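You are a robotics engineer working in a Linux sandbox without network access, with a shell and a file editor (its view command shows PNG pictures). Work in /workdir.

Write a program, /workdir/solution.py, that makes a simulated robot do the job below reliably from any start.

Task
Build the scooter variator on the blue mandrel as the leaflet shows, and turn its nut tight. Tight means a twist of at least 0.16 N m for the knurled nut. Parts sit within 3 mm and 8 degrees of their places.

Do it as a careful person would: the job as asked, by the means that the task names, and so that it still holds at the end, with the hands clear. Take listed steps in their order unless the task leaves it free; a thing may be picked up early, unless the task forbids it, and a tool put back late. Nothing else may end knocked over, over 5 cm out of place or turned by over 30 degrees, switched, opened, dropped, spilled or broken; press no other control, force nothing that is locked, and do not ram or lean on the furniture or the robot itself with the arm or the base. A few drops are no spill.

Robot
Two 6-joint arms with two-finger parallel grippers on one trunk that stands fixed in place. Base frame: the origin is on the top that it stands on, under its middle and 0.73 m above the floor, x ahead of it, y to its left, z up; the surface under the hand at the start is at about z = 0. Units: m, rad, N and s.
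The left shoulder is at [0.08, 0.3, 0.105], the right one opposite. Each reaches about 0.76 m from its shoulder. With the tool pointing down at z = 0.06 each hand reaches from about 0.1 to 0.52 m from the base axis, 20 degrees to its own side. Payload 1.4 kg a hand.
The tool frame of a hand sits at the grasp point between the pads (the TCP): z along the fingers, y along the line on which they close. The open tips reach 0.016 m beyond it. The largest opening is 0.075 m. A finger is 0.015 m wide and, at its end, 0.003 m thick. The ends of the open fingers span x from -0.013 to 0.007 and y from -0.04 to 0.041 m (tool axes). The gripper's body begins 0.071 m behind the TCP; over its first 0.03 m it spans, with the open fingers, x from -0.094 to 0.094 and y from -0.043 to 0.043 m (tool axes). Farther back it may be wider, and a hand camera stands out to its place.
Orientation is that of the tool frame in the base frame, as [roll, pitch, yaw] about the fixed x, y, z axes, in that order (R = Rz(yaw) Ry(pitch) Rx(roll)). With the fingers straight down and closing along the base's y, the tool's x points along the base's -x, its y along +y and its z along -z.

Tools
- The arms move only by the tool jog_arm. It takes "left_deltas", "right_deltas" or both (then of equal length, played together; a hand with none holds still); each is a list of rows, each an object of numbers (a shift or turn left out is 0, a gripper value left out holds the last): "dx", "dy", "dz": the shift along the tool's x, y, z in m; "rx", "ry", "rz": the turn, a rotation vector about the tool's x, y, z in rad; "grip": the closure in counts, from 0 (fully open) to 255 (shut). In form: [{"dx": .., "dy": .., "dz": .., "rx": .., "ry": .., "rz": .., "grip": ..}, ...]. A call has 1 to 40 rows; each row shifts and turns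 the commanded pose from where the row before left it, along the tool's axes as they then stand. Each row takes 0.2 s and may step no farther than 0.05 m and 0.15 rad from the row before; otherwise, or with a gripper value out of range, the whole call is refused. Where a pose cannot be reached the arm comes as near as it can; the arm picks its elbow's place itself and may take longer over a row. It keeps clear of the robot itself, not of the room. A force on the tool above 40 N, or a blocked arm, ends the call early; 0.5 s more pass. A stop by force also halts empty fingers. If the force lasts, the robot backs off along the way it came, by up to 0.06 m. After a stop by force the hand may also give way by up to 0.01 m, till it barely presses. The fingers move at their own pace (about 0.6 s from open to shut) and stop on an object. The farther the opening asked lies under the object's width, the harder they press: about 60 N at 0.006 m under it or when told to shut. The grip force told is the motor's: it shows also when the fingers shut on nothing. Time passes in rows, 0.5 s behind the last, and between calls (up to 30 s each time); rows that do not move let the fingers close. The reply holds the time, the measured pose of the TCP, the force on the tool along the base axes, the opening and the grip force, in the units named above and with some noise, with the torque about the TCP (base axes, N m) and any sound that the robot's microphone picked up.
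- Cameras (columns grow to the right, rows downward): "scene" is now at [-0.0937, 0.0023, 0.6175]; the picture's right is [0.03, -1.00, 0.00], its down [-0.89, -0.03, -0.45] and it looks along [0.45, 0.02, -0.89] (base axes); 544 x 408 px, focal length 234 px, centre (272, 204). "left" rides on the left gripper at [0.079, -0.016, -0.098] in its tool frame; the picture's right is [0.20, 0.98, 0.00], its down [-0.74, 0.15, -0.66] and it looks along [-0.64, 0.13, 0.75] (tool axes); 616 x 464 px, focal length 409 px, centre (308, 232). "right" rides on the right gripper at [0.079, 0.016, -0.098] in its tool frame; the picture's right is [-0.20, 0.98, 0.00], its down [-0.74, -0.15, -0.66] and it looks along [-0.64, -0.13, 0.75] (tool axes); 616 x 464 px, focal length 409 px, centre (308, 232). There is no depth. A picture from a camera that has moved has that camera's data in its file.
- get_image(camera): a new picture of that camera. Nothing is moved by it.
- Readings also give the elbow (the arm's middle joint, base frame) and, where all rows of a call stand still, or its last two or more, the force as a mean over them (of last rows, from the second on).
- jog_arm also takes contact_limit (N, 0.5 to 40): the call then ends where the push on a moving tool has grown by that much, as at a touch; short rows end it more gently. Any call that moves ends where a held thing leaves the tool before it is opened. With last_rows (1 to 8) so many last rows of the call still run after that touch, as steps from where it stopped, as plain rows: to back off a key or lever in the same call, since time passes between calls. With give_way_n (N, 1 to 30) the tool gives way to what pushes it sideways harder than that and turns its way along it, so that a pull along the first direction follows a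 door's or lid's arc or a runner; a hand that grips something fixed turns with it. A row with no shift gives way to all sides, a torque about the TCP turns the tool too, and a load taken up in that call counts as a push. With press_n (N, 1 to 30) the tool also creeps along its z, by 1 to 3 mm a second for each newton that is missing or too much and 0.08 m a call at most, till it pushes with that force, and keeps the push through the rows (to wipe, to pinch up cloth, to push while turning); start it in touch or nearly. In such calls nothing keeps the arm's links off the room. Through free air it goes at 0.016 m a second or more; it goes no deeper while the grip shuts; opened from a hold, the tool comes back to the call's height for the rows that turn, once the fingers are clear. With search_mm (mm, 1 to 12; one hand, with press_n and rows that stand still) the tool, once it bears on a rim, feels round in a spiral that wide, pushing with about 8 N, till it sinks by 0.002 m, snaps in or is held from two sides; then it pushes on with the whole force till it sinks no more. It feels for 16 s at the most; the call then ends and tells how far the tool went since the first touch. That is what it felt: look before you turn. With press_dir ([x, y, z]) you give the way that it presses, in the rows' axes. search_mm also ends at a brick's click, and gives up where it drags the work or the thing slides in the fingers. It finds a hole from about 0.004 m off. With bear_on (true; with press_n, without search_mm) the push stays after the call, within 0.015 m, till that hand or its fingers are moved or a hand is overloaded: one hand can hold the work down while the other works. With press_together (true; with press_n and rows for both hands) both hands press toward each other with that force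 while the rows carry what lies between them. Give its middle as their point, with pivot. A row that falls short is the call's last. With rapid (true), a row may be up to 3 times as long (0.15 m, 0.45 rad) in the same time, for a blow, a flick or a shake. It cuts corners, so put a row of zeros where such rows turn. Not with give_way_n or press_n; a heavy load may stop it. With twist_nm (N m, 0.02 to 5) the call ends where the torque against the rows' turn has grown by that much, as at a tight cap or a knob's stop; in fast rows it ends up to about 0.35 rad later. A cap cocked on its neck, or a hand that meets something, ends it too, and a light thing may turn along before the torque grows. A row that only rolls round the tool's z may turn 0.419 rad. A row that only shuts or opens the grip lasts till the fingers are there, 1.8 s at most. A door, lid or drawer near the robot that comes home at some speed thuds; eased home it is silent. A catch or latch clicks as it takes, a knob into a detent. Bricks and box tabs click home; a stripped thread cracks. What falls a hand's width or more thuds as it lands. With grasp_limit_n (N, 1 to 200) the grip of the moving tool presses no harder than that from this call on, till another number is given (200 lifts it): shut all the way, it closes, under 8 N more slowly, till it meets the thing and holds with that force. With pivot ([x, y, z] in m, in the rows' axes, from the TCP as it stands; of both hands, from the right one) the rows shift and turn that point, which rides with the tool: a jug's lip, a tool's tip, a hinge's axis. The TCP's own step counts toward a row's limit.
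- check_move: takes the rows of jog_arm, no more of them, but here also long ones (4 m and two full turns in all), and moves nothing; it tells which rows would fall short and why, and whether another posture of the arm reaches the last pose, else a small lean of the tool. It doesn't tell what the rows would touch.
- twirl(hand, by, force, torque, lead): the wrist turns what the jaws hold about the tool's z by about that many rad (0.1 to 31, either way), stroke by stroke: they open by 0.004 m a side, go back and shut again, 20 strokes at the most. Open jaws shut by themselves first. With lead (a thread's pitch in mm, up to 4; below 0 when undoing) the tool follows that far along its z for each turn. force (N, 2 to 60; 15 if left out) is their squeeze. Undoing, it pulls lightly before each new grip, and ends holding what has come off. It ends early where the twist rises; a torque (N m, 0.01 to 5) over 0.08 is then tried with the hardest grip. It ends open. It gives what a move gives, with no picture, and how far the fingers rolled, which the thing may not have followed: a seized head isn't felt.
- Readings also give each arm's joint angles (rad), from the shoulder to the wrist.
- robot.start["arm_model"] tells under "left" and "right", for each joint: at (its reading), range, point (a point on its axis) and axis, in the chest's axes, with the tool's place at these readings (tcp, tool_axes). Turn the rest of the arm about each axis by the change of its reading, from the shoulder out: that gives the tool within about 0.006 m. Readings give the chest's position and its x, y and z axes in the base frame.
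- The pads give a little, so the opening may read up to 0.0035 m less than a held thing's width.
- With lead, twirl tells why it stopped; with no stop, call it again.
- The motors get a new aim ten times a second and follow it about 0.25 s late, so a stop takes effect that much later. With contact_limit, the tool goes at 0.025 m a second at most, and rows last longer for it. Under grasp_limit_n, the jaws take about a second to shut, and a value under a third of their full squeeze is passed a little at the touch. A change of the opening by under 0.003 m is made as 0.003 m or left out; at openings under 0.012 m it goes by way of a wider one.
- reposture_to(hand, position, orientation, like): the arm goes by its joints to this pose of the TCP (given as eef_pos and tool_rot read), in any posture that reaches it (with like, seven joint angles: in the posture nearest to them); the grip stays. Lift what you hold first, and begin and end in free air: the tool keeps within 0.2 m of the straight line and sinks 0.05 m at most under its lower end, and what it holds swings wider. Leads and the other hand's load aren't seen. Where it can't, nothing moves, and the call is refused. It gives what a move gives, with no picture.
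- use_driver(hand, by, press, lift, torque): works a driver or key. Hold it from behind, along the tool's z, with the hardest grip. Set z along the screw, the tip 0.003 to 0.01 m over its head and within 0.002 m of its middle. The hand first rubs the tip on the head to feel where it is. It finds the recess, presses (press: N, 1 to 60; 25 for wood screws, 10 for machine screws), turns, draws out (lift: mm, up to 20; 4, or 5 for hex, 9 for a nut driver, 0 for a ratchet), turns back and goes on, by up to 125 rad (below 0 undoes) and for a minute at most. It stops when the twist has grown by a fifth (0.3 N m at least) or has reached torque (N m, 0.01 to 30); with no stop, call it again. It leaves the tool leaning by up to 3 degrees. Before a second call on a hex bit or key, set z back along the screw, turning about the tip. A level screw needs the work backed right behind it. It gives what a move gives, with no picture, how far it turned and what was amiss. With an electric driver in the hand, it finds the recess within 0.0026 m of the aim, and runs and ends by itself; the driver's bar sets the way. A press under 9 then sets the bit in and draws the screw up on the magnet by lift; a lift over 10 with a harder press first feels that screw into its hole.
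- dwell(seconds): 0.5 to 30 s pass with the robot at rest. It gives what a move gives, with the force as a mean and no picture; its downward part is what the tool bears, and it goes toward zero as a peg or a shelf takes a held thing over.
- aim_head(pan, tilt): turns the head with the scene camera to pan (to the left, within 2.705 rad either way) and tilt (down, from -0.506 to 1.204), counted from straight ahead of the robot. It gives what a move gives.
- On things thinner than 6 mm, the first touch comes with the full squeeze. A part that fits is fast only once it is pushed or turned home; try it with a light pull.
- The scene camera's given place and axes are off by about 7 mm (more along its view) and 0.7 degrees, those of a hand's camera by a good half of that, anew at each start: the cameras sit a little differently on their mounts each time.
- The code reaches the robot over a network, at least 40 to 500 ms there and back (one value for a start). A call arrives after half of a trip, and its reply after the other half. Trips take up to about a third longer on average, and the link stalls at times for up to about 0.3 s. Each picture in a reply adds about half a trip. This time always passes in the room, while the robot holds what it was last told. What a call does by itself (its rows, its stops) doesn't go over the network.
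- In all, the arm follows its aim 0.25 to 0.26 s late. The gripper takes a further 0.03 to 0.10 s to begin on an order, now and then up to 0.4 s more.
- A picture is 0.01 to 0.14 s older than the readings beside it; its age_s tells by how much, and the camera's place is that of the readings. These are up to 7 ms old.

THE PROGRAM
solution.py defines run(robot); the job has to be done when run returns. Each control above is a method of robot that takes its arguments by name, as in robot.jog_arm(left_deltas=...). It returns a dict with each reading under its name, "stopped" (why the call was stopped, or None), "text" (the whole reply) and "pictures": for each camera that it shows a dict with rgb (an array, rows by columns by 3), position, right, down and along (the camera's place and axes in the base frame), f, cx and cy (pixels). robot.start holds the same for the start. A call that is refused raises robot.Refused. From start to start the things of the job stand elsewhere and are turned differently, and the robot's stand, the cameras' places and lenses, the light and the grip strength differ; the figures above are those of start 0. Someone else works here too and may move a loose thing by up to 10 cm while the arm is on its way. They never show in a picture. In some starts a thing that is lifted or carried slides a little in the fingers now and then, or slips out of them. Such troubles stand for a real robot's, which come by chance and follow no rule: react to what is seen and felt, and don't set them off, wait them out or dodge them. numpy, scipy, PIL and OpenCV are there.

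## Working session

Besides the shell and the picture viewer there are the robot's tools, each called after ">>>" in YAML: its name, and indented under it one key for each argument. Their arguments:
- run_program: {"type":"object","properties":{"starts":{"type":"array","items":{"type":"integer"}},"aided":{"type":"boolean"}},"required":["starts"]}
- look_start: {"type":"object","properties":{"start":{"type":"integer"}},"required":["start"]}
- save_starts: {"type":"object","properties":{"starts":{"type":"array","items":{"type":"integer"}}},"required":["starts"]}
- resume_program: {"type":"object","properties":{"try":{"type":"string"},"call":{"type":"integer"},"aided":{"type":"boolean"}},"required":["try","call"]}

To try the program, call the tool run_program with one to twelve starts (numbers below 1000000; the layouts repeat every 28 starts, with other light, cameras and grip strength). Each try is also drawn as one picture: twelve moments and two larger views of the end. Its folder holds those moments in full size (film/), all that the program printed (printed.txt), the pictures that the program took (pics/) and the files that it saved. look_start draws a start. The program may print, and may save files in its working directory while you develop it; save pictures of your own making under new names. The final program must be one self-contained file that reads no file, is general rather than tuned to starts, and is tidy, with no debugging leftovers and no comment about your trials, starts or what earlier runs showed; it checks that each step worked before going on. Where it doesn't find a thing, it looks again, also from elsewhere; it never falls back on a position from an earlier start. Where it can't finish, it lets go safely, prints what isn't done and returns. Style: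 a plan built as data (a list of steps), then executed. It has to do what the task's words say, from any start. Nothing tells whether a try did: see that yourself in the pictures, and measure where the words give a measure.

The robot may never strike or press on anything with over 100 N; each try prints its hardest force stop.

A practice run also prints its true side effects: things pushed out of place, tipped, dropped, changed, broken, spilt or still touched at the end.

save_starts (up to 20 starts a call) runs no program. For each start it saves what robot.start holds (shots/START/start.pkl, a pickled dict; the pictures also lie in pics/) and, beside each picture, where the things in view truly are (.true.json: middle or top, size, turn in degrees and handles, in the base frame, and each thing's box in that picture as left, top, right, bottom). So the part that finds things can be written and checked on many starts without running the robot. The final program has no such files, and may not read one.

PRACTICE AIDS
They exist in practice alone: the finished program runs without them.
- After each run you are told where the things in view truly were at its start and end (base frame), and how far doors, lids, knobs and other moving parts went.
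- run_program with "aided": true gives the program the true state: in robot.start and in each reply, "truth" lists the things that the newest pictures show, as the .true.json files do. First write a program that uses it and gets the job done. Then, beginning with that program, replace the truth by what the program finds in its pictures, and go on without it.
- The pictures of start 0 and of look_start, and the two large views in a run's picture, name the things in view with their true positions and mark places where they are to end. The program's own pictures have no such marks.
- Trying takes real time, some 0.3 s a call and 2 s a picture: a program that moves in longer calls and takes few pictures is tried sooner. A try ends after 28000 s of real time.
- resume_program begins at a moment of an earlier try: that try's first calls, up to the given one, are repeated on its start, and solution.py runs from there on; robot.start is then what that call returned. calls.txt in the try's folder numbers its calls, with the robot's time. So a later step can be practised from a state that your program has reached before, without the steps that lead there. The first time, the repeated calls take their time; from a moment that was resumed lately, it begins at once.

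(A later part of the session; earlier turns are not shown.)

>>> run_program:
  starts: [67,51,52,53,54,55]

```text
start 67: the simulator could not run this start; take another

start 51: the program ran to its end; ended at 2340 s after 1389 calls; force stops 0; side effects: none; picture: runs/022_start51/film.png
truly, at the start (base frame, m): blue mandrel middle [0.331, 0.041, 0.065], turned -101.0 degrees; finned fixed pulley middle [0.425, 0.196, 0.036], turned -91.0 degrees; brass shim middle [0.229, 0.073, 0.017], turned -98.0 degrees; steel boss middle [0.452, 0.311, 0.017], turned 161.0 degrees; sliding pulley middle [0.214, 0.242, 0.024], turned -32.0 degrees; orange roller middle [0.305, -0.311, 0.01], turned 176.0 degrees; orange roller middle [0.56, -0.179, 0.01], turned 18.0 degrees; orange roller middle [0.228, -0.014, 0.01], turned 91.0 degrees; orange roller middle [0.11, 0.104, 0.01], turned -83.0 degrees; orange roller middle [0.473, -0.016, 0.01], turned -75.0 degrees; orange roller middle [0.177, -0.07, 0.01], turned -73.0 degrees; gold ramp plate middle [0.362, -0.109, 0.009], turned 39.0 degrees; white slide middle [0.163, -0.21, 0.009], turned 167.0 degrees; white slide middle [0.183, -0.112, 0.009], turned -23.0 degrees; white slide middle [0.455, -0.145, 0.009], turned -168.0 degrees; dark spacer middle [0.466, 0.082, 0.005], turned 156.0 degrees
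truly, at the end (base frame, m): blue mandrel middle [0.374, -0.002, 0.065], turned -102.0 degrees; finned fixed pulley middle [0.374, -0.002, 0.044], turned -108.0 degrees; sliding pulley middle [0.374, -0.002, 0.078], turned -15.0 degrees; orange roller middle [0.348, 0.005, 0.077], turned -15.0 degrees; orange roller middle [0.355, -0.022, 0.077], turned -135.0 degrees; gold ramp plate middle [0.374, -0.001, 0.096], turned -15.0 degrees; white slide middle [0.348, 0.024, 0.095], turned 136.0 degrees; white slide middle [0.409, 0.008, 0.095], turned 15.0 degrees; white slide middle [0.364, -0.037, 0.095], turned -105.0 degrees; dark spacer middle [0.374, -0.001, 0.11], turned -161.0 degrees; knurled nut middle [0.374, -0.002, 0.123], turned -91.0 degrees; copper head gasket middle [0.23, -0.427, 0.018], turned -90.0 degrees; gasket rest middle [0.23, -0.375, 0.009], turned -90.0 degrees; green base gasket middle [0.23, -0.323, 0.018], turned -90.0 degrees; black finned cylinder middle [0.4, -0.351, 0.034], turned -90.0 degrees; black reed valve middle [0.315, -0.79, 0.028], turned -90.0 degrees
put on the fixed pulley: the mandrel is not seen.
put in roller 4 of 6: the left arm cannot reach.
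put in roller 6 of 6: the roller is held askew.
The variator is built and its nut is tight.

start 52: the program ran to its end; ended at 1649 s after 1050 calls; force stops 0; side effects: none; picture: runs/022_start52/film.png
truly, at the start (base frame, m): blue mandrel middle [0.334, 0.146, 0.065], turned -95.0 degrees; finned fixed pulley middle [0.441, 0.313, 0.036], turned -114.0 degrees; steel boss middle [0.456, 0.103, 0.017], turned 87.0 degrees; sliding pulley middle [0.189, 0.411, 0.024], turned -23.0 degrees; orange roller middle [0.144, 0.14, 0.01], turned -154.0 degrees; orange roller middle [0.342, -0.154, 0.01], turned 10.0 degrees; orange roller middle [0.116, 0.05, 0.01], turned 116.0 degrees; orange roller middle [0.244, 0.308, 0.01], turned 139.0 degrees; orange roller middle [0.127, -0.134, 0.01], turned 14.0 degrees; orange roller middle [0.192, 0.107, 0.01], turned 116.0 degrees; gold ramp plate middle [0.367, -0.078, 0.009], turned -106.0 degrees; white slide middle [0.511, -0.119, 0.009], turned 32.0 degrees; white slide middle [0.497, 0.146, 0.009], turned 128.0 degrees; white slide middle [0.088, -0.049, 0.009], turned 177.0 degrees; dark spacer middle [0.478, 0.038, 0.005], turned 129.0 degrees; knurled nut middle [0.332, 0.271, 0.007], turned 124.0 degrees
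truly, at the end (base frame, m): blue mandrel middle [0.334, 0.146, 0.065], turned -95.0 degrees; finned fixed pulley middle [0.334, 0.146, 0.044], turned -23.0 degrees; sliding pulley middle [0.333, 0.146, 0.078], turned -177.0 degrees; orange roller middle [0.305, 0.144, 0.077], turned -177.0 degrees; orange roller middle [0.321, 0.122, 0.077], turned 62.0 degrees; gold ramp plate middle [0.334, 0.146, 0.096], turned -57.0 degrees; white slide middle [0.302, 0.126, 0.095], turned -147.0 degrees; white slide middle [0.331, 0.182, 0.095], turned 94.0 degrees; white slide middle [0.365, 0.13, 0.095], turned -26.0 degrees; dark spacer middle [0.333, 0.146, 0.11], turned 123.0 degrees; knurled nut middle [0.334, 0.146, 0.123], turned 140.0 degrees; dome nut middle [0.225, -0.462, 0.013], turned -90.0 degrees; dome nut middle [0.225, -0.415, 0.013], turned -90.0 degrees; copper head gasket middle [0.23, -0.327, 0.018], turned -90.0 degrees; gasket rest middle [0.23, -0.275, 0.009], turned -90.0 degrees; black finned cylinder middle [0.4, -0.251, 0.034], turned -90.0 degrees
put on the ramp plate: the ramp plate is not in its place.
put on the spacer: the left arm stopped: stopped in row 8 (left hand): the held thing left the tool; the commanded pose is now the measured one.
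The variator is built and its nut is tight.

start 53: the program ran to its end; ended at 2556 s after 1462 calls; force stops 0; side effects: none; picture: runs/022_start53/film.png
truly, at the start (base frame, m): blue mandrel middle [0.342, 0.049, 0.065], turned -88.0 degrees; finned fixed pulley middle [0.46, 0.199, 0.036], turned -87.0 degrees; brass shim middle [0.225, 0.148, 0.017], turned -63.0 degrees; steel boss middle [0.185, -0.002, 0.017], turned 30.0 degrees; sliding pulley middle [0.227, 0.274, 0.024], turned -123.0 degrees; orange roller middle [0.199, -0.241, 0.01], turned -163.0 degrees; orange roller middle [0.349, -0.154, 0.01], turned -13.0 degrees; orange roller middle [0.474, -0.242, 0.01], turned 24.0 degrees; orange roller middle [0.121, 0.176, 0.01], turned 32.0 degrees; gold ramp plate middle [0.455, -0.138, 0.009], turned -77.0 degrees; dark spacer middle [0.368, 0.189, 0.005], turned -167.0 degrees; knurled nut middle [0.414, -0.041, 0.007], turned -98.0 degrees; black finned cylinder middle [0.4, -0.351, 0.034], turned -90.0 degrees; pulley rest middle [0.46, 0.199, 0.022], turned -87.0 degrees; green base gasket middle [0.23, -0.323, 0.018], turned -90.0 degrees; gasket rest middle [0.23, -0.375, 0.009], turned -90.0 degrees
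truly, at the end (base frame, m): blue mandrel middle [0.342, 0.049, 0.065], turned -88.0 degrees; finned fixed pulley middle [0.342, 0.049, 0.044], turned -120.0 degrees; sliding pulley middle [0.341, 0.049, 0.078], turned 166.0 degrees; orange roller middle [0.315, 0.055, 0.077], turned 167.0 degrees; orange roller middle [0.322, 0.029, 0.077], turned 46.0 degrees; orange roller middle [0.349, 0.023, 0.077], turned -74.0 degrees; gold ramp plate middle [0.342, 0.049, 0.096], turned -73.0 degrees; white slide middle [0.306, 0.038, 0.095], turned -164.0 degrees; white slide middle [0.35, 0.084, 0.095], turned 76.0 degrees; white slide middle [0.367, 0.024, 0.095], turned -46.0 degrees; dark spacer middle [0.341, 0.049, 0.11], turned 175.0 degrees; knurled nut middle [0.342, 0.049, 0.123], turned -108.0 degrees; copper head gasket middle [0.23, -0.427, 0.018], turned -90.0 degrees; gasket rest middle [0.23, -0.375, 0.009], turned -90.0 degrees; green base gasket middle [0.23, -0.323, 0.018], turned -90.0 degrees; black finned cylinder middle [0.4, -0.351, 0.034], turned -90.0 degrees
truly, parts that move: door lever turns from 0 (shut) to 40 (open) degrees: -0 at the start, -0 to -0 on the way, -0 at the end
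put in roller 2 of 6: the roller is not seen in its seat.
put in roller 5 of 6: the roller is not in its place.
put in roller 5 of 6: something is in the way at the roller.
The variator is built and its nut is tight.

start 54: the program ran to its end; ended at 2045 s after 1083 calls; force stops 0; side effects: none; picture: runs/022_start54/film.png
truly, at the start (base frame, m): blue mandrel middle [0.325, 0.045, 0.065], turned -88.0 degrees; finned fixed pulley middle [0.452, 0.208, 0.036], turned -97.0 degrees; brass shim middle [0.275, 0.147, 0.017], turned -120.0 degrees; steel boss middle [0.235, 0.032, 0.017], turned 3.0 degrees; sliding pulley middle [0.269, 0.27, 0.024], turned -107.0 degrees; orange roller middle [0.311, -0.287, 0.01], turned -147.0 degrees; orange roller middle [0.387, -0.041, 0.01], turned 122.0 degrees; orange roller middle [0.085, -0.147, 0.01], turned 28.0 degrees; orange roller middle [0.498, 0.068, 0.01], turned 107.0 degrees; gold ramp plate middle [0.415, -0.136, 0.009], turned -83.0 degrees; white slide middle [0.425, -0.269, 0.009], turned -52.0 degrees; white slide middle [0.403, -0.216, 0.009], turned 63.0 degrees; dark spacer middle [0.334, -0.092, 0.005], turned -7.0 degrees; knurled nut middle [0.477, -0.262, 0.007], turned 73.0 degrees; black finned cylinder middle [0.4, -0.351, 0.034], turned -90.0 degrees; pulley rest middle [0.452, 0.208, 0.022], turned -97.0 degrees
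truly, at the end (base frame, m): blue mandrel middle [0.325, 0.045, 0.065], turned -88.0 degrees; finned fixed pulley middle [0.325, 0.045, 0.044], turned -143.0 degrees; sliding pulley middle [0.325, 0.045, 0.078], turned 160.0 degrees; orange roller middle [0.3, 0.055, 0.077], turned 160.0 degrees; gold ramp plate middle [0.326, 0.045, 0.096], turned -80.0 degrees; white slide middle [0.349, 0.018, 0.095], turned -50.0 degrees; white slide middle [0.338, 0.08, 0.095], turned 71.0 degrees; white slide middle [0.289, 0.039, 0.095], turned -170.0 degrees; dark spacer middle [0.325, 0.045, 0.11], turned -7.0 degrees; knurled nut middle [0.325, 0.045, 0.123], turned -160.0 degrees; copper head gasket middle [0.23, -0.427, 0.018], turned -90.0 degrees; gasket rest middle [0.23, -0.375, 0.009], turned -90.0 degrees; green base gasket middle [0.23, -0.323, 0.018], turned -90.0 degrees; black finned cylinder middle [0.4, -0.351, 0.034], turned -90.0 degrees; black reed valve middle [0.315, -0.79, 0.028], turned -90.0 degrees; reed valve rest middle [0.315, -0.79, 0.015], turned -90.0 degrees
truly, parts that move: door lever turns from 0 (shut) to 40 (open) degrees: -0 at the start, -0 to -0 on the way, -0 at the end
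The variator is built and its nut is tight.

start 55: the program ran to its end; ended at 3989 s after 2683 calls; force stops 0; side effects: none; picture: runs/022_start55/film.png
truly, at the start (base frame, m): blue mandrel middle [0.379, -0.003, 0.065], turned 113.0 degrees; finned fixed pulley middle [0.418, 0.226, 0.036], turned -103.0 degrees; brass shim middle [0.171, 0.117, 0.017], turned -81.0 degrees; steel boss middle [0.129, 0.019, 0.017], turned 150.0 degrees; sliding pulley middle [0.26, 0.259, 0.024], turned -6.0 degrees; orange roller middle [0.223, -0.113, 0.018], turned -23.0 degrees; orange roller middle [0.166, -0.092, 0.01], turned -82.0 degrees; orange roller middle [0.33, -0.313, 0.01], turned -101.0 degrees; orange roller middle [0.129, -0.249, 0.01], turned 65.0 degrees; orange roller middle [0.478, -0.043, 0.01], turned -117.0 degrees; orange roller middle [0.389, -0.111, 0.01], turned -24.0 degrees; gold ramp plate middle [0.395, -0.18, 0.009], turned -88.0 degrees; white slide middle [0.181, -0.014, 0.009], turned -56.0 degrees; white slide middle [0.061, -0.135, 0.009], turned 107.0 degrees; white slide middle [0.474, -0.13, 0.009], turned -112.0 degrees; dark spacer middle [0.262, 0.005, 0.005], turned -98.0 degrees
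truly, at the end (base frame, m): blue mandrel middle [0.379, -0.003, 0.065], turned 113.0 degrees; finned fixed pulley middle [0.379, -0.003, 0.044], turned -13.0 degrees; steel boss middle [0.379, -0.003, 0.075], turned 161.0 degrees; sliding pulley middle [0.379, -0.003, 0.078], turned -10.0 degrees; orange roller middle [0.36, -0.024, 0.077], turned -130.0 degrees; orange roller middle [0.388, -0.028, 0.077], turned 110.0 degrees; orange roller middle [0.351, 0.002, 0.077], turned -10.0 degrees; orange roller middle [0.371, 0.026, 0.081], turned 79.0 degrees; orange roller middle [0.397, 0.018, 0.077], turned -130.0 degrees; gold ramp plate middle [0.395, -0.18, 0.009], turned -88.0 degrees; white slide middle [0.181, -0.014, 0.009], turned -56.0 degrees; white slide middle [0.061, -0.135, 0.009], turned 107.0 degrees; dark spacer middle [0.262, 0.005, 0.005], turned -98.0 degrees; knurled nut middle [0.306, -0.253, 0.007], turned 74.0 degrees; copper head gasket middle [0.23, -0.427, 0.018], turned -90.0 degrees; gasket rest middle [0.23, -0.375, 0.009], turned -90.0 degrees
put on the sliding pulley: the sliding pulley is not in its place.
put in roller 2 of 6: the roller was missed.
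put in roller 4 of 6: the roller has been moved.
put in roller 5 of 6: the roller is not seen in its seat.
check the rollers: the roller cannot be taken to its place.
check the rollers: not found: roller.
check the rollers: not found: roller.
check the rollers: not found: roller.
check the rollers: not found: roller.
check the rollers: not found: roller.
Not done: check the rollers; put on the ramp plate; true up the ramp plate; put on slide 1 of 3; put on slide 2 of 3; put on slide 3 of 3; put on the spacer; start the nut; turn the nut tight
```

```bash
cd /workdir; for k in 51 52 53 54 55; do cp runs/022_start$k/cache.pkl cache/$k.pkl; tail -1 runs/022_start$k/notes.txt; done; grep -E "=====|plan roller|sink|seated roller|TROUBLE|again|turn|stage" runs/022_start55/notes.txt | sed -n '/roller 1 of/,$p' | cut -c1-150 | head -80
```

```text
[1389 2340] cpu 196 real 3500 MB 218
[1050 1649] cpu 181 real 2702 MB 217
[1462 2556] cpu 206 real 3699 MB 216
[1083 2045] cpu 185 real 3032 MB 217
[2683 3989] cpu 326 real 4940 MB 218
[486 752] ===== 7 put in roller 1 of 6
[486 752] plan roller 0 0.61 0.0015 [ 1.3  0.6  1.5  1.   1.5 -0.1] [0.8 0.4 1.4 1.  1.7 0.6]
[516 800] sink 2 [ 1.3 -1.   3.7 -3.8 -2.  -0.1] [1.9, -0.7, 6.0]
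[524 813] sink 2 [ 1.3 -0.2  0.9 -1.7 -4.3 -0.3] [1.7, -0.2, 3.9]
[527 816] seated roller 0.49 50 [-0.  -0.2  0.2  0.1 -0.  -1.5]
[528 819] ===== 8 put in roller 2 of 6
[528 819] plan roller 0 0.66 0.0015 [1.1 0.7 1.2 1.1 1.7 0.8] [ 0.7  0.4  1.4  1.   1.3 -0.6]
[556 863] TROUBLE the roller was missed
[580 906] plan roller 0 0.85 0.0015 [ 1.3  0.6  1.4  1.2  1.5 -1.8] [ 0.7  0.4  1.4  1.   1.3 -0.6]
[645 1021] sink 5 [ 0.2 -0.3  0.6 -4.9 -0.4 -1.6] [5.5, -1.6, 4.1]
[648 1024] seated roller 0.59 45 [-0.4 -0.3 -0.2  0.  -0.1 -0.5]
[649 1027] ===== 9 put in roller 3 of 6
[649 1027] turn 60 3.0 0.7007931541696577
[667 1065] plan roller 0 1.1 0.0015 [0.9 0.8 1.2 0.7 1.8 0.5] [0.8 0.4 1.4 1.  1.7 0.6]
[699 1120] sink 3 [ 0.9 -0.9  1.5 -5.4 -2.9 -3.6] [1.6, 1.0, 4.2]
[702 1122] seated roller 0.57 70 [-0.1 -0.7  0.2 -0.9  0.1  1.6]
[703 1125] ===== 10 put in roller 4 of 6
[703 1125] turn 60 3.0 0.705739492875682
[719 1154] plan roller 2 0.83 0.0 [ 1.3  0.7  1.3  0.5  1.1 -0.5] [0.8 0.4 1.4 1.  1.7 0.6]
[747 1199] TROUBLE the roller has been moved
[773 1214] stage roller right 0 0.04 0.0 [468.7 -39.1  14.7] [121.3  30.4  25.5]
[801 1266] plan roller 0 0.62 0.0015 [ 1.3  0.2  2.   1.   1.5 -0.3] [0.8 0.4 1.4 1.  1.7 0.6]
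[842 1335] sink 3 [ 0.4 -0.2 -2.  -1.2 -1.4  1.2] [-0.7, 4.0, 0.8]
[845 1338] seated roller 0.45 52 [-0.  -0.   0.8  0.3 -0.1 -2. ]
[846 1340] ===== 11 put in roller 5 of 6
[846 1340] turn 60 3.0 0.6994209683329795
[925 1374] stage roller left 24 0.75 0.0 [ 120.1 -250.8   17.2] [294.1 143.4  21.3]
[959 1450] plan roller 0 0.63 0.0015 [ 0.6  0.3  1.9  1.   1.5 -0.6] [0.8 0.4 1.4 1.  1.7 0.6]
[980 1482] sink 5 [ 0.4 -2.2  1.4 -1.3 -3.3 -0.1] [0.1, 0.7, 3.3]
[983 1485] seated roller 0.23 57 [ 0.3 -0.3  1.7 -0.9  0.1  2.9]
[983 1485] TROUBLE the roller is not seen in its seat
[1004 1522] again roller 0.35 370 [ -0.3  -0.6  -1.   12.5 108.7  -0.2]
[1004 1522] ===== 12 put in roller 6 of 6
[1004 1522] turn 120 3.0 0.7973769352023277
[1042 1592] stage roller right 0 0.07 0.0 [ 322.  -312.9    8.8] [121.3  30.4  25.5]
[1073 1639] plan roller 0 0.61 0.0015 [ 1.4  0.4  1.8  1.1  1.6 -0.3] [ 0.7  0.4  1.4  1.   1.4 -0.5]
[1109 1698] sink 3 [-0.2  0.1 -1.2  4.   1.8  2.2] [8.4, -4.4, 2.0]
[1112 1702] seated roller 0.58 47 [-0.5 -0.3 -0.  -0.   0.  -0.9]
[1113 1704] ===== 13 check the rollers
[1129 1734] again roller 0.63 193 [  0.5   0.5  -0.1 -85.1  69.7  -0.1]
[1129 1734] again roller 0.43 212 [-0.7  1.1  8.2 -2.3 -2.7  1.1]
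[1129 1734] again roller 0.61 279 [  -0.1   -0.5   -0.9  -17.7 -108.5   -3. ]
[1129 1734] again roller 0.58 273 [  0.2   0.   -1.3 104.   38.2  -0. ]
[1129 1734] again roller 0.58 234 [   0.3    0.6   -1.6 -103.3  -38.8    0.2]
[1129 1734] again roller 0.61 278 [  0.3   0.2  -1.5  20.4 108.5   0.6]
[1129 1734] turn -60 3.0 0.7166825070056806
[1141 1757] TROUBLE the roller cannot be taken to its place
[1160 1815] again roller 0.3 345 [-26.5   5.9  -6.    1.    7.4  62. ]
[1449 2220] TROUBLE not found: roller
[1468 2256] again roller 0.29 282 [-26.    6.4  -8.    0.5   3.   58.8]
[1757 2660] TROUBLE not found: roller
[1776 2698] again roller 0.33 386 [-25.2   6.7   1.    1.3   9.4  59.9]
[2065 3103] TROUBLE not found: roller
[2084 3138] again roller 0.29 352 [-26.3   5.8  -3.    1.2   6.9  53.8]
[2373 3543] TROUBLE not found: roller
[2392 3577] again roller 0.29 361 [-25.4   6.4  -1.6   1.1   6.2  57.1]
[2681 3983] TROUBLE not found: roller
```

```bash
cd /workdir && wc -l src/* && cat src/m_build.py
```

```text
   146 src/a_geom.py
   151 src/b_shape.py
   150 src/c_kinds.py
   370 src/d_arm.py
   136 src/e_view.py
   123 src/f_calib.py
   102 src/g_fit.py
   197 src/h_bench.py
    20 src/head.py
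    94 src/i_survey.py
   122 src/j_plan.py
   301 src/k_job.py
   244 src/l_handle.py
   293 src/m_build.py
    49 src/z_plan.py
  2498 total
# ---------------------------------------------------------------- building

THREAD_LEAD = 1.75 * MM / (2 * np.pi)
PULLEY_HANDLES = (grips(4, (40, 0, 44), (0, 1, 0), -UP, (20, 0, 40, -20, -40), (3,))
                  + [grip for side in (1, -1) for grip in grips(4, (-44.2, 0, 28), (side, 0, 0), -UP, (20, 0, 40), (2,), 0.2)])
POST_ABOVE_SEAT = 14.5 * MM
RIMS = {FIXED_PULLEY: SHAFT_TOP - 9 * MM, SLIDING_PULLEY: SEATS[BOSS] + BOSS.shape.height}
ASIDES = [(0, 0), *ring(1.3 * MM, 4), *ring(2.6 * MM, 6, 0.5)]
HELD_UP = 3.3 * MM
TIGHT_TWIST = 0.25


class Builder(Handler):
    """Puts the parts on the mandrel and turns the nut."""

    def goal(self, kind):
        seats = self.seats(kind)
        if kind not in SEATS:
            return Goal(alike(kind, seats), 33 * MM, 5 * MM if kind is ROLLER else 3 * MM)
        lift = SHAFT_TOP + 8 * MM - SEATS[kind]
        if kind is NUT:
            return Goal(Pose.stack([seats[0] @ spin(bearing(seats[0].p - self.left.base) + 35 * DEG - seats[0].yaw)]), lift)
        return Goal(alike(kind, seats), lift, lift / 3)

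    def fetch(self, kind):
        """Brings a part of this kind over the stack; tells how to put it on its seat."""
        arm, goals = self.left, [self.goal(kind)]
        if not arm.held:
            if kind is FIXED_PULLEY:
                self.see_fins(self.bench.all(kind)[0])
            part, plan = self.prepare(kind, goals[0])
            goals.insert(0, narrowed(goals[0], plan.place.part))
            note('plan', kind.name, kind.grips.index(plan.grip), round(plan.cost, 2), plan.place.spare, arm.joints(plan.pick.tool), arm.joints(plan.place.tool))  #DEV
            if kind.large:
                arm.grip(plan.grip.width + OPENING)
                self.travel(arm, plan.place.tool.raised(goals[0].lift + 4 * MM))
                arm.settle(plan.place.tool.raised(goals[0].lift), tries=1, anew=True)
                self.see_stack(arm.look())
            self.pick(arm, part, plan)
        place = self.place_for_held(arm, *goals, goals[-1]._replace(drop=goals[-1].drop + 4 * MM))
        arm.mishaps.append(place.tool)
        self.travel(arm, place.tool.raised(goals[0].lift + 4 * MM), stay_above=True)
        arm.way_out = [arm.pose()]
        return place

    def aim(self, arm, place, lift, within, aside=(0, 0)):
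        """Brings the held part over its seat or so many mm aside, by pictures that show both; tells how to put it there."""
        part, kind, tool = arm.held, arm.held.kind, place.tool
        for attempt in range(7):
            view, wanted = arm.look(), tool @ arm.in_hand
            self.see_hold(arm, view)
            if not kind.large:
                self.see_stack(view, part)
            seat = nearest_alike(kind, self.seats(kind), wanted)
            tool, over = seat @ arm.in_hand.inv(), self.above(seat.shifted(seat.R[:, :2] @ aside * MM), lift)
            error = (over(kind.shape.middle) - part.middle) @ rot_z(-arm.side * arm.q[0])
            askew = norm((seat - part.pose)[3:])
            note('aim', error * 1e3, round(askew / DEG, 1))  #DEV
            if attempt and (abs(error) < (*within, 2.5 * MM)).all() and askew < 2 * DEG:
                break
            if attempt == 0:
                arm.go_straight((over @ arm.in_hand.inv()).raised(5 * MM))
            arm.settle(over @ arm.in_hand.inv(), within, arm.in_hand(kind.shape.middle), anew=attempt == 0)
        else:
            if norm(error[:2]) > 3 * MM:
                raise Trouble(f'the {kind.name} does not come over its seat')
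        better = plan_place(arm, arm.hold(), narrowed(self.goal(kind), seat), self.bench.obstacles(part))
        return better if better.tool else place._replace(tool=tool, part=seat)

    def sink(self, arm, tool, height):
        """Lowers the tool to a height over this pose; tells by how much it is held up."""
        arm.go_straight(self.above(tool, height), 4 * MM)
        note('sink', round(height * 1e3), (arm.pose() - self.above(tool, height)) * 1e3, _R.last['left_contact_force'])  #DEV
        return (arm.pose().p - self.above(tool, height).p)[2]

    def wiggle_down(self, arm, tool, height):
        """Lowers the held ring to a height, wiggling it for as long as that helps; tells by how much it is held up."""
        before, short = np.inf, self.sink(arm, tool, height)
        while HELD_UP < short < before - MM:
            press = self.above(tool, max(height - 2 * MM, height + short - 7 * MM))
            arm.follow([arm.joints(press.shifted([*xy, 0])) for xy in [*ring(4 * MM, 10), (0, 0)]])
            before, short = short, self.sink(arm, tool, height)
        return short

    def lower(self, arm, tool, heights):
        """Lowers the held ring down the shaft through these heights; where it sticks, it is set down anew, a little aside."""
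        for height in heights:
            asides, aim = list(ASIDES), tool
            while (short := self.wiggle_down(arm, aim, height)) > HELD_UP:
                if not asides:
                    raise Trouble(f'the {arm.held.kind.name} does not go down the shaft')
                aim = tool.shifted([*asides.pop(0), 0])
                arm.go_straight(self.above(aim, height + short + 9 * MM), 4 * MM)
                arm.settle(self.above(aim, height + short + 4 * MM), (0.7 * MM, 0.7 * MM), tries=3, learn=0)
            tool = aim.shifted((arm.pose().p - self.above(aim, height).p) * [0.5, 0.5, 0])

    def thread(self, arm, place):
        """Takes the held ring down the shaft to its seat."""
        top = RIMS.get(arm.held.kind, SHAFT_TOP) - SEATS[arm.held.kind]
        place = self.aim(arm, place, top + 5 * MM, (0.9 * MM, 0.8 * MM))
        self.lower(arm, place.tool, [*np.arange(top - 7 * MM, place.spare + 3 * MM, -10 * MM), place.spare])
        return place

    def nest(self, arm, place):
        """Lowers the held roller into its pocket."""
        for _ in range(5):
            place = self.aim(arm, place, 18 * MM, (0.8 * MM, 0.6 * MM))
            if self.sink(arm, place.tool, place.spare) < 3 * MM:
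                return place
            arm.go_straight(self.above(place.tool, 22 * MM), 6 * MM)
        raise Trouble('the roller does not go into its pocket')

    def straddle(self, arm, place):
        """Lowers the held slide over its post, leans it on the post and lets it down into the notch."""
        for entrance in ((-2, 0), (-3.5, 0), (-3, 1.5), (-3, -1.5), (-1, 0)):
            place = self.aim(arm, place, POST_ABOVE_SEAT + 3 * MM, (0.8 * MM, 0.7 * MM), entrance)
            tool, level = place.tool, place.part.R[:, :2] * MM
            if self.sink(arm, tool.shifted(level @ entrance), POST_ABOVE_SEAT - 5 * MM) < 2.5 * MM:
                for lean in ((2.5, 0), (4, 1.5), (4, -1.5), (1, 0)):
                    leaning = tool.shifted(level @ np.add(lean, (0, entrance[1])))
                    arm.go_straight(self.above(leaning, POST_ABOVE_SEAT - 4 * MM), 2 * MM)
                    if self.sink(arm, leaning, place.spare) + place.spare / 2 < HELD_UP:
                        return place
            if CFG.get('peek'): self.see_hold(arm, arm.look())  #DEV
            arm.go_straight(arm.pose().raised(12 * MM), 6 * MM)
        raise Trouble('the slide does not go onto its post')

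    def put_on(self, kind, count=1):
        """Takes parts of this kind to their seats till so many are on the stack."""
        arm = self.left
        while len(self.bench.all(kind, True)) < count:
            if kind not in SEATS:
                self.bring_seat_in_reach(kind)
            place = {ROLLER: self.nest, SLIDE: self.straddle}.get(kind, self.thread)(arm, self.fetch(kind))
            part = arm.held
            part.pose, way_out = place.part, arm.way_out
            self.let_go(arm, 20 * MM)
            if kind is not FIXED_PULLEY:
                arm.way_out = way_out
            self.see_seated(part, arm.look())
            arm.mishaps = []
            arm.go_straight(arm.pose().raised(max(self.goal(kind).lift - 20 * MM if kind in SEATS else 0, 15 * MM)), 14 * MM)
            arm.way_out = []

    def inspect(self, kind):
        """Looks at all the parts of this kind from several sides, and puts anew any that is not in its seat."""
        for _ in range(3):
            self.put_on(kind, KIT[kind])
            views = self.stack_views()
            for part in self.bench.all(kind) if views else ():
                part.fitted = False
                if not self.find_on_stack(part, views):
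                    raise lost(part, 'has left its seat')
            if not self.bench.all(kind, False):
                return
        raise Trouble(f'a {kind.name} does not stay in its seat')

    # ------------------------------------------------ turning things on the shaft

    def turned(self, pose, turn, lead=0.0):
        """The pose, taken round the shaft (clockwise from above if turn > 0) and down the thread."""
        base = self.mandrel.pose
        return base @ Pose(-turn * lead * UP, rot_z(-turn)) @ base.inv() @ pose

    def stroke(self, tool, turn, lead=0.0, step=0.1):
        """The joint readings, as far as the arm has them, that take the tool round the shaft."""
        angles = np.linspace(0, turn, int(abs(turn) / step) + 2)[1:]
        path = self.left.joints(Pose.stack([self.turned(tool, angle, lead) for angle in angles]))
        return list(path[:np.argmax(np.r_[self.left.leeway(path), -1] < 0.02)])

    def turning_hold(self, part, choices, turn):
        """The best hold on a part of the stack from which the hand can turn it so far; its tool is None if there is none."""
        def judge(tool):
            return crowding(min(self.left.clearance(self.left.joints(self.turned(tool, share * turn).raised(lift)),
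                                                    choices[0].width + OPENING, obstacles if share == 0 else others)
                                for share in (0, 0.5, 1) for lift in (0, 20 * MM))), 0.0

        obstacles, others = self.bench.obstacles(), self.bench.obstacles(*self.turning_parts())
        poses = alike(part.kind, [part.pose])
        tools = Pose.stack([poses[k] @ grip.tool for grip in choices for k in range(len(poses.p))])
        costs = np.max([strain(self.left, self.turned(tools, share * turn), (0, 25 * MM * UP))
                        for share in np.linspace(0, 1, 5)], 0)
        return best_hold(self.left, costs + np.repeat([grip.cost for grip in choices], len(poses.p)), tools, judge, 3.0)

    def turning_parts(self):
        return [part for part in self.stack() if part.kind in (SLIDING_PULLEY, ROLLER, RAMP_PLATE, SLIDE)]

    def turn(self, part, choices, turn, along):
        """Turns a part of the stack, and some others along with it; tells whether the arm has a way to."""
        arm, hold = self.left, self.turning_hold(part, choices, turn)
        if not hold.tool:
            return False
        on_part, arm.width = part.pose.inv() @ hold.tool, choices[0].width
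        arm.grip(arm.width + OPENING)
        self.travel(arm, self.above(hold.tool, 25 * MM))
        arm.settle(self.above(hold.tool, 20 * MM), anew=True)
        self.see_stack(arm.look())
        tool = part.pose @ on_part
        arm.way_out = [self.above(tool, 25 * MM)]
        arm.go_straight(tool, 6 * MM)
        arm.settle(tool, tries=2, learn=0.1)
        arm.grip(0, grasp_limit_n=15)
        arm.way_out = [self.above(self.turned(tool, turn), 25 * MM)]
        arm.follow(self.stroke(arm.pose(), turn))
        arm.grip(arm.width + LET_GO, grasp_limit_n=200)
        for other in along:
            other.pose = self.turned(other.pose, turn)
        arm.go_straight(arm.way_out.pop())
        self.see_stack(arm.look())
        return True

    def bring_seat_in_reach(self, kind):
        """Turns the sliding pulley, by a post, its wall or the ramp plate, till the arm reaches a free seat well."""
        def awkwardness(turn):
            goal = self.goal(kind)
            around = np.concatenate([others] + [self.turned(part.pose, turn)(part.kind.shape.skin) for part in along])
            return plainest_place(self.left, kind, goal._replace(poses=self.turned(goal.poses, turn)), around).cost

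        along = self.turning_parts()
        others = nearby(self.bench.obstacles(*along), self.surveyed.p)
        handle, = self.bench.all(RAMP_PLATE, True) or self.bench.all(SLIDING_PULLEY)
        if kind is SLIDE and not self.bench.all(SLIDE, True) or (now := awkwardness(0)) < (1.2 if kind is ROLLER else 0.9):
            return
        cost, rest = min((awkwardness(turn * DEG) + abs(turn) / 600, turn) for turn in range(-150, 181, 30))
        note('turn', rest, now, cost)  #DEV
        for stroke in (90, 90, 60, 60, 60, 30, 30, 30) if cost < now - 0.1 else ():
            turn = np.clip(rest, -stroke, stroke)
            if turn and self.turn(handle, PULLEY_HANDLES if kind is ROLLER else RAMP_PLATE.grips, turn * DEG, along):
                rest -= turn

    def true_up_ramp(self):
        """Turns the ramp plate till the posts stand in the middle of its notches."""
        (ramp,), (pulley,) = self.bench.all(RAMP_PLATE), self.bench.all(SLIDING_PULLEY)
        for _ in range(4):
            askew = wrap(ramp.pose.yaw - pulley.pose.yaw, RAMP_PLATE.period)
            note('ramp askew', askew / DEG)  #DEV
            if abs(askew) < 1.3 * DEG or not self.turn(ramp, RAMP_PLATE.grips, askew, [ramp]):
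                break

    def start_nut(self):
        """Sets the nut on the thread and turns it in by a stroke."""
        arm = self.left
        if self.bench.all(NUT, True):
            return
        place = self.aim(arm, self.fetch(NUT), SHAFT_TOP + 5 * MM - SEATS[NUT], (0.8 * MM, 0.7 * MM))
        self.lower(arm, place.tool, [10 * MM])
        path = self.stroke(self.above(place.tool, 6 * MM), 100 * DEG, THREAD_LEAD)
        arm.follow(path)
        arm.go_straight(arm.pose().raised(0.5 * MM))
        arm.held.pose = arm.pose() @ arm.in_hand
        self.let_go(arm, 20 * MM, [arm.joints(arm.pose(q).raised(4 * MM)) for q in path[::-2]])
        self.see_nut(arm.look())
        arm.mishaps = []

    def turn_nut(self, tool, turn, squeeze):
        """One stroke on the nut, and the way back; tells by how much the twist grew, and whether that stopped it."""
        arm, path = self.left, self.stroke(tool, turn, THREAD_LEAD, 0.08)
        arm.way_out = [self.above(tool, 25 * MM)]
        arm.settle(tool, (1.5 * MM, 1.5 * MM), tries=2, learn=0)
        arm.grip(0, grasp_limit_n=squeeze)
        if not arm.is_holding():
            raise Trouble('the nut was missed')
        reply = arm.follow(path, twist_nm=TIGHT_TWIST)
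        done = int(np.argmin([abs(q - arm.q).max() for q in path]))
        note('stroke', done, len(path), round(arm.gap * 1e3, 1), (arm.pose() - arm.pose(path[done])) * 1e3, reply['left_ft_torque'], reply['left_grasp_force'], reply['stopped'])  #DEV
        arm.grip(arm.width + 16 * MM, grasp_limit_n=200)
        arm.follow(path[:done:2][::-1] + [arm.joints(tool)])
        arm.anchor()
        return bool(reply['stopped'])

    def tighten(self):
        """Turns the nut down, stroke by stroke, till it is in its seat and has twice stopped the hand by its twist."""
        self.start_nut()
        arm, (nut,) = self.left, self.bench.all(NUT)
        for turn in np.array([140, 110, 80, 50]) * DEG:
            hold = self.turning_hold(nut, NUT.grips, turn)
            if hold.tool:
                break
        else:
            raise Trouble('the nut is out of reach')
        on_axis, arm.width, stops = Pose(nut.pose.p).inv() @ hold.tool, NUT.grips[0].width, 0
        squeeze = 30
        arm.grip(arm.width + 16 * MM)
        self.travel(arm, self.above(hold.tool, 20 * MM))
        arm.go_straight(self.above(hold.tool, 3 * MM))
        for _ in range(int(60 / turn)):
            height = self.see_nut(arm.look())
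            stopped = self.turn_nut(Pose(nut.pose.p) @ on_axis, turn, squeeze)
            stops = stops + 1 if stopped and height < 1.2 * MM else 0
            squeeze = min(squeeze + 6 * (height < 0.5 * MM and not stopped), 60)
            if stops == 2:
                return
        raise Trouble('the nut does not get tight')
```

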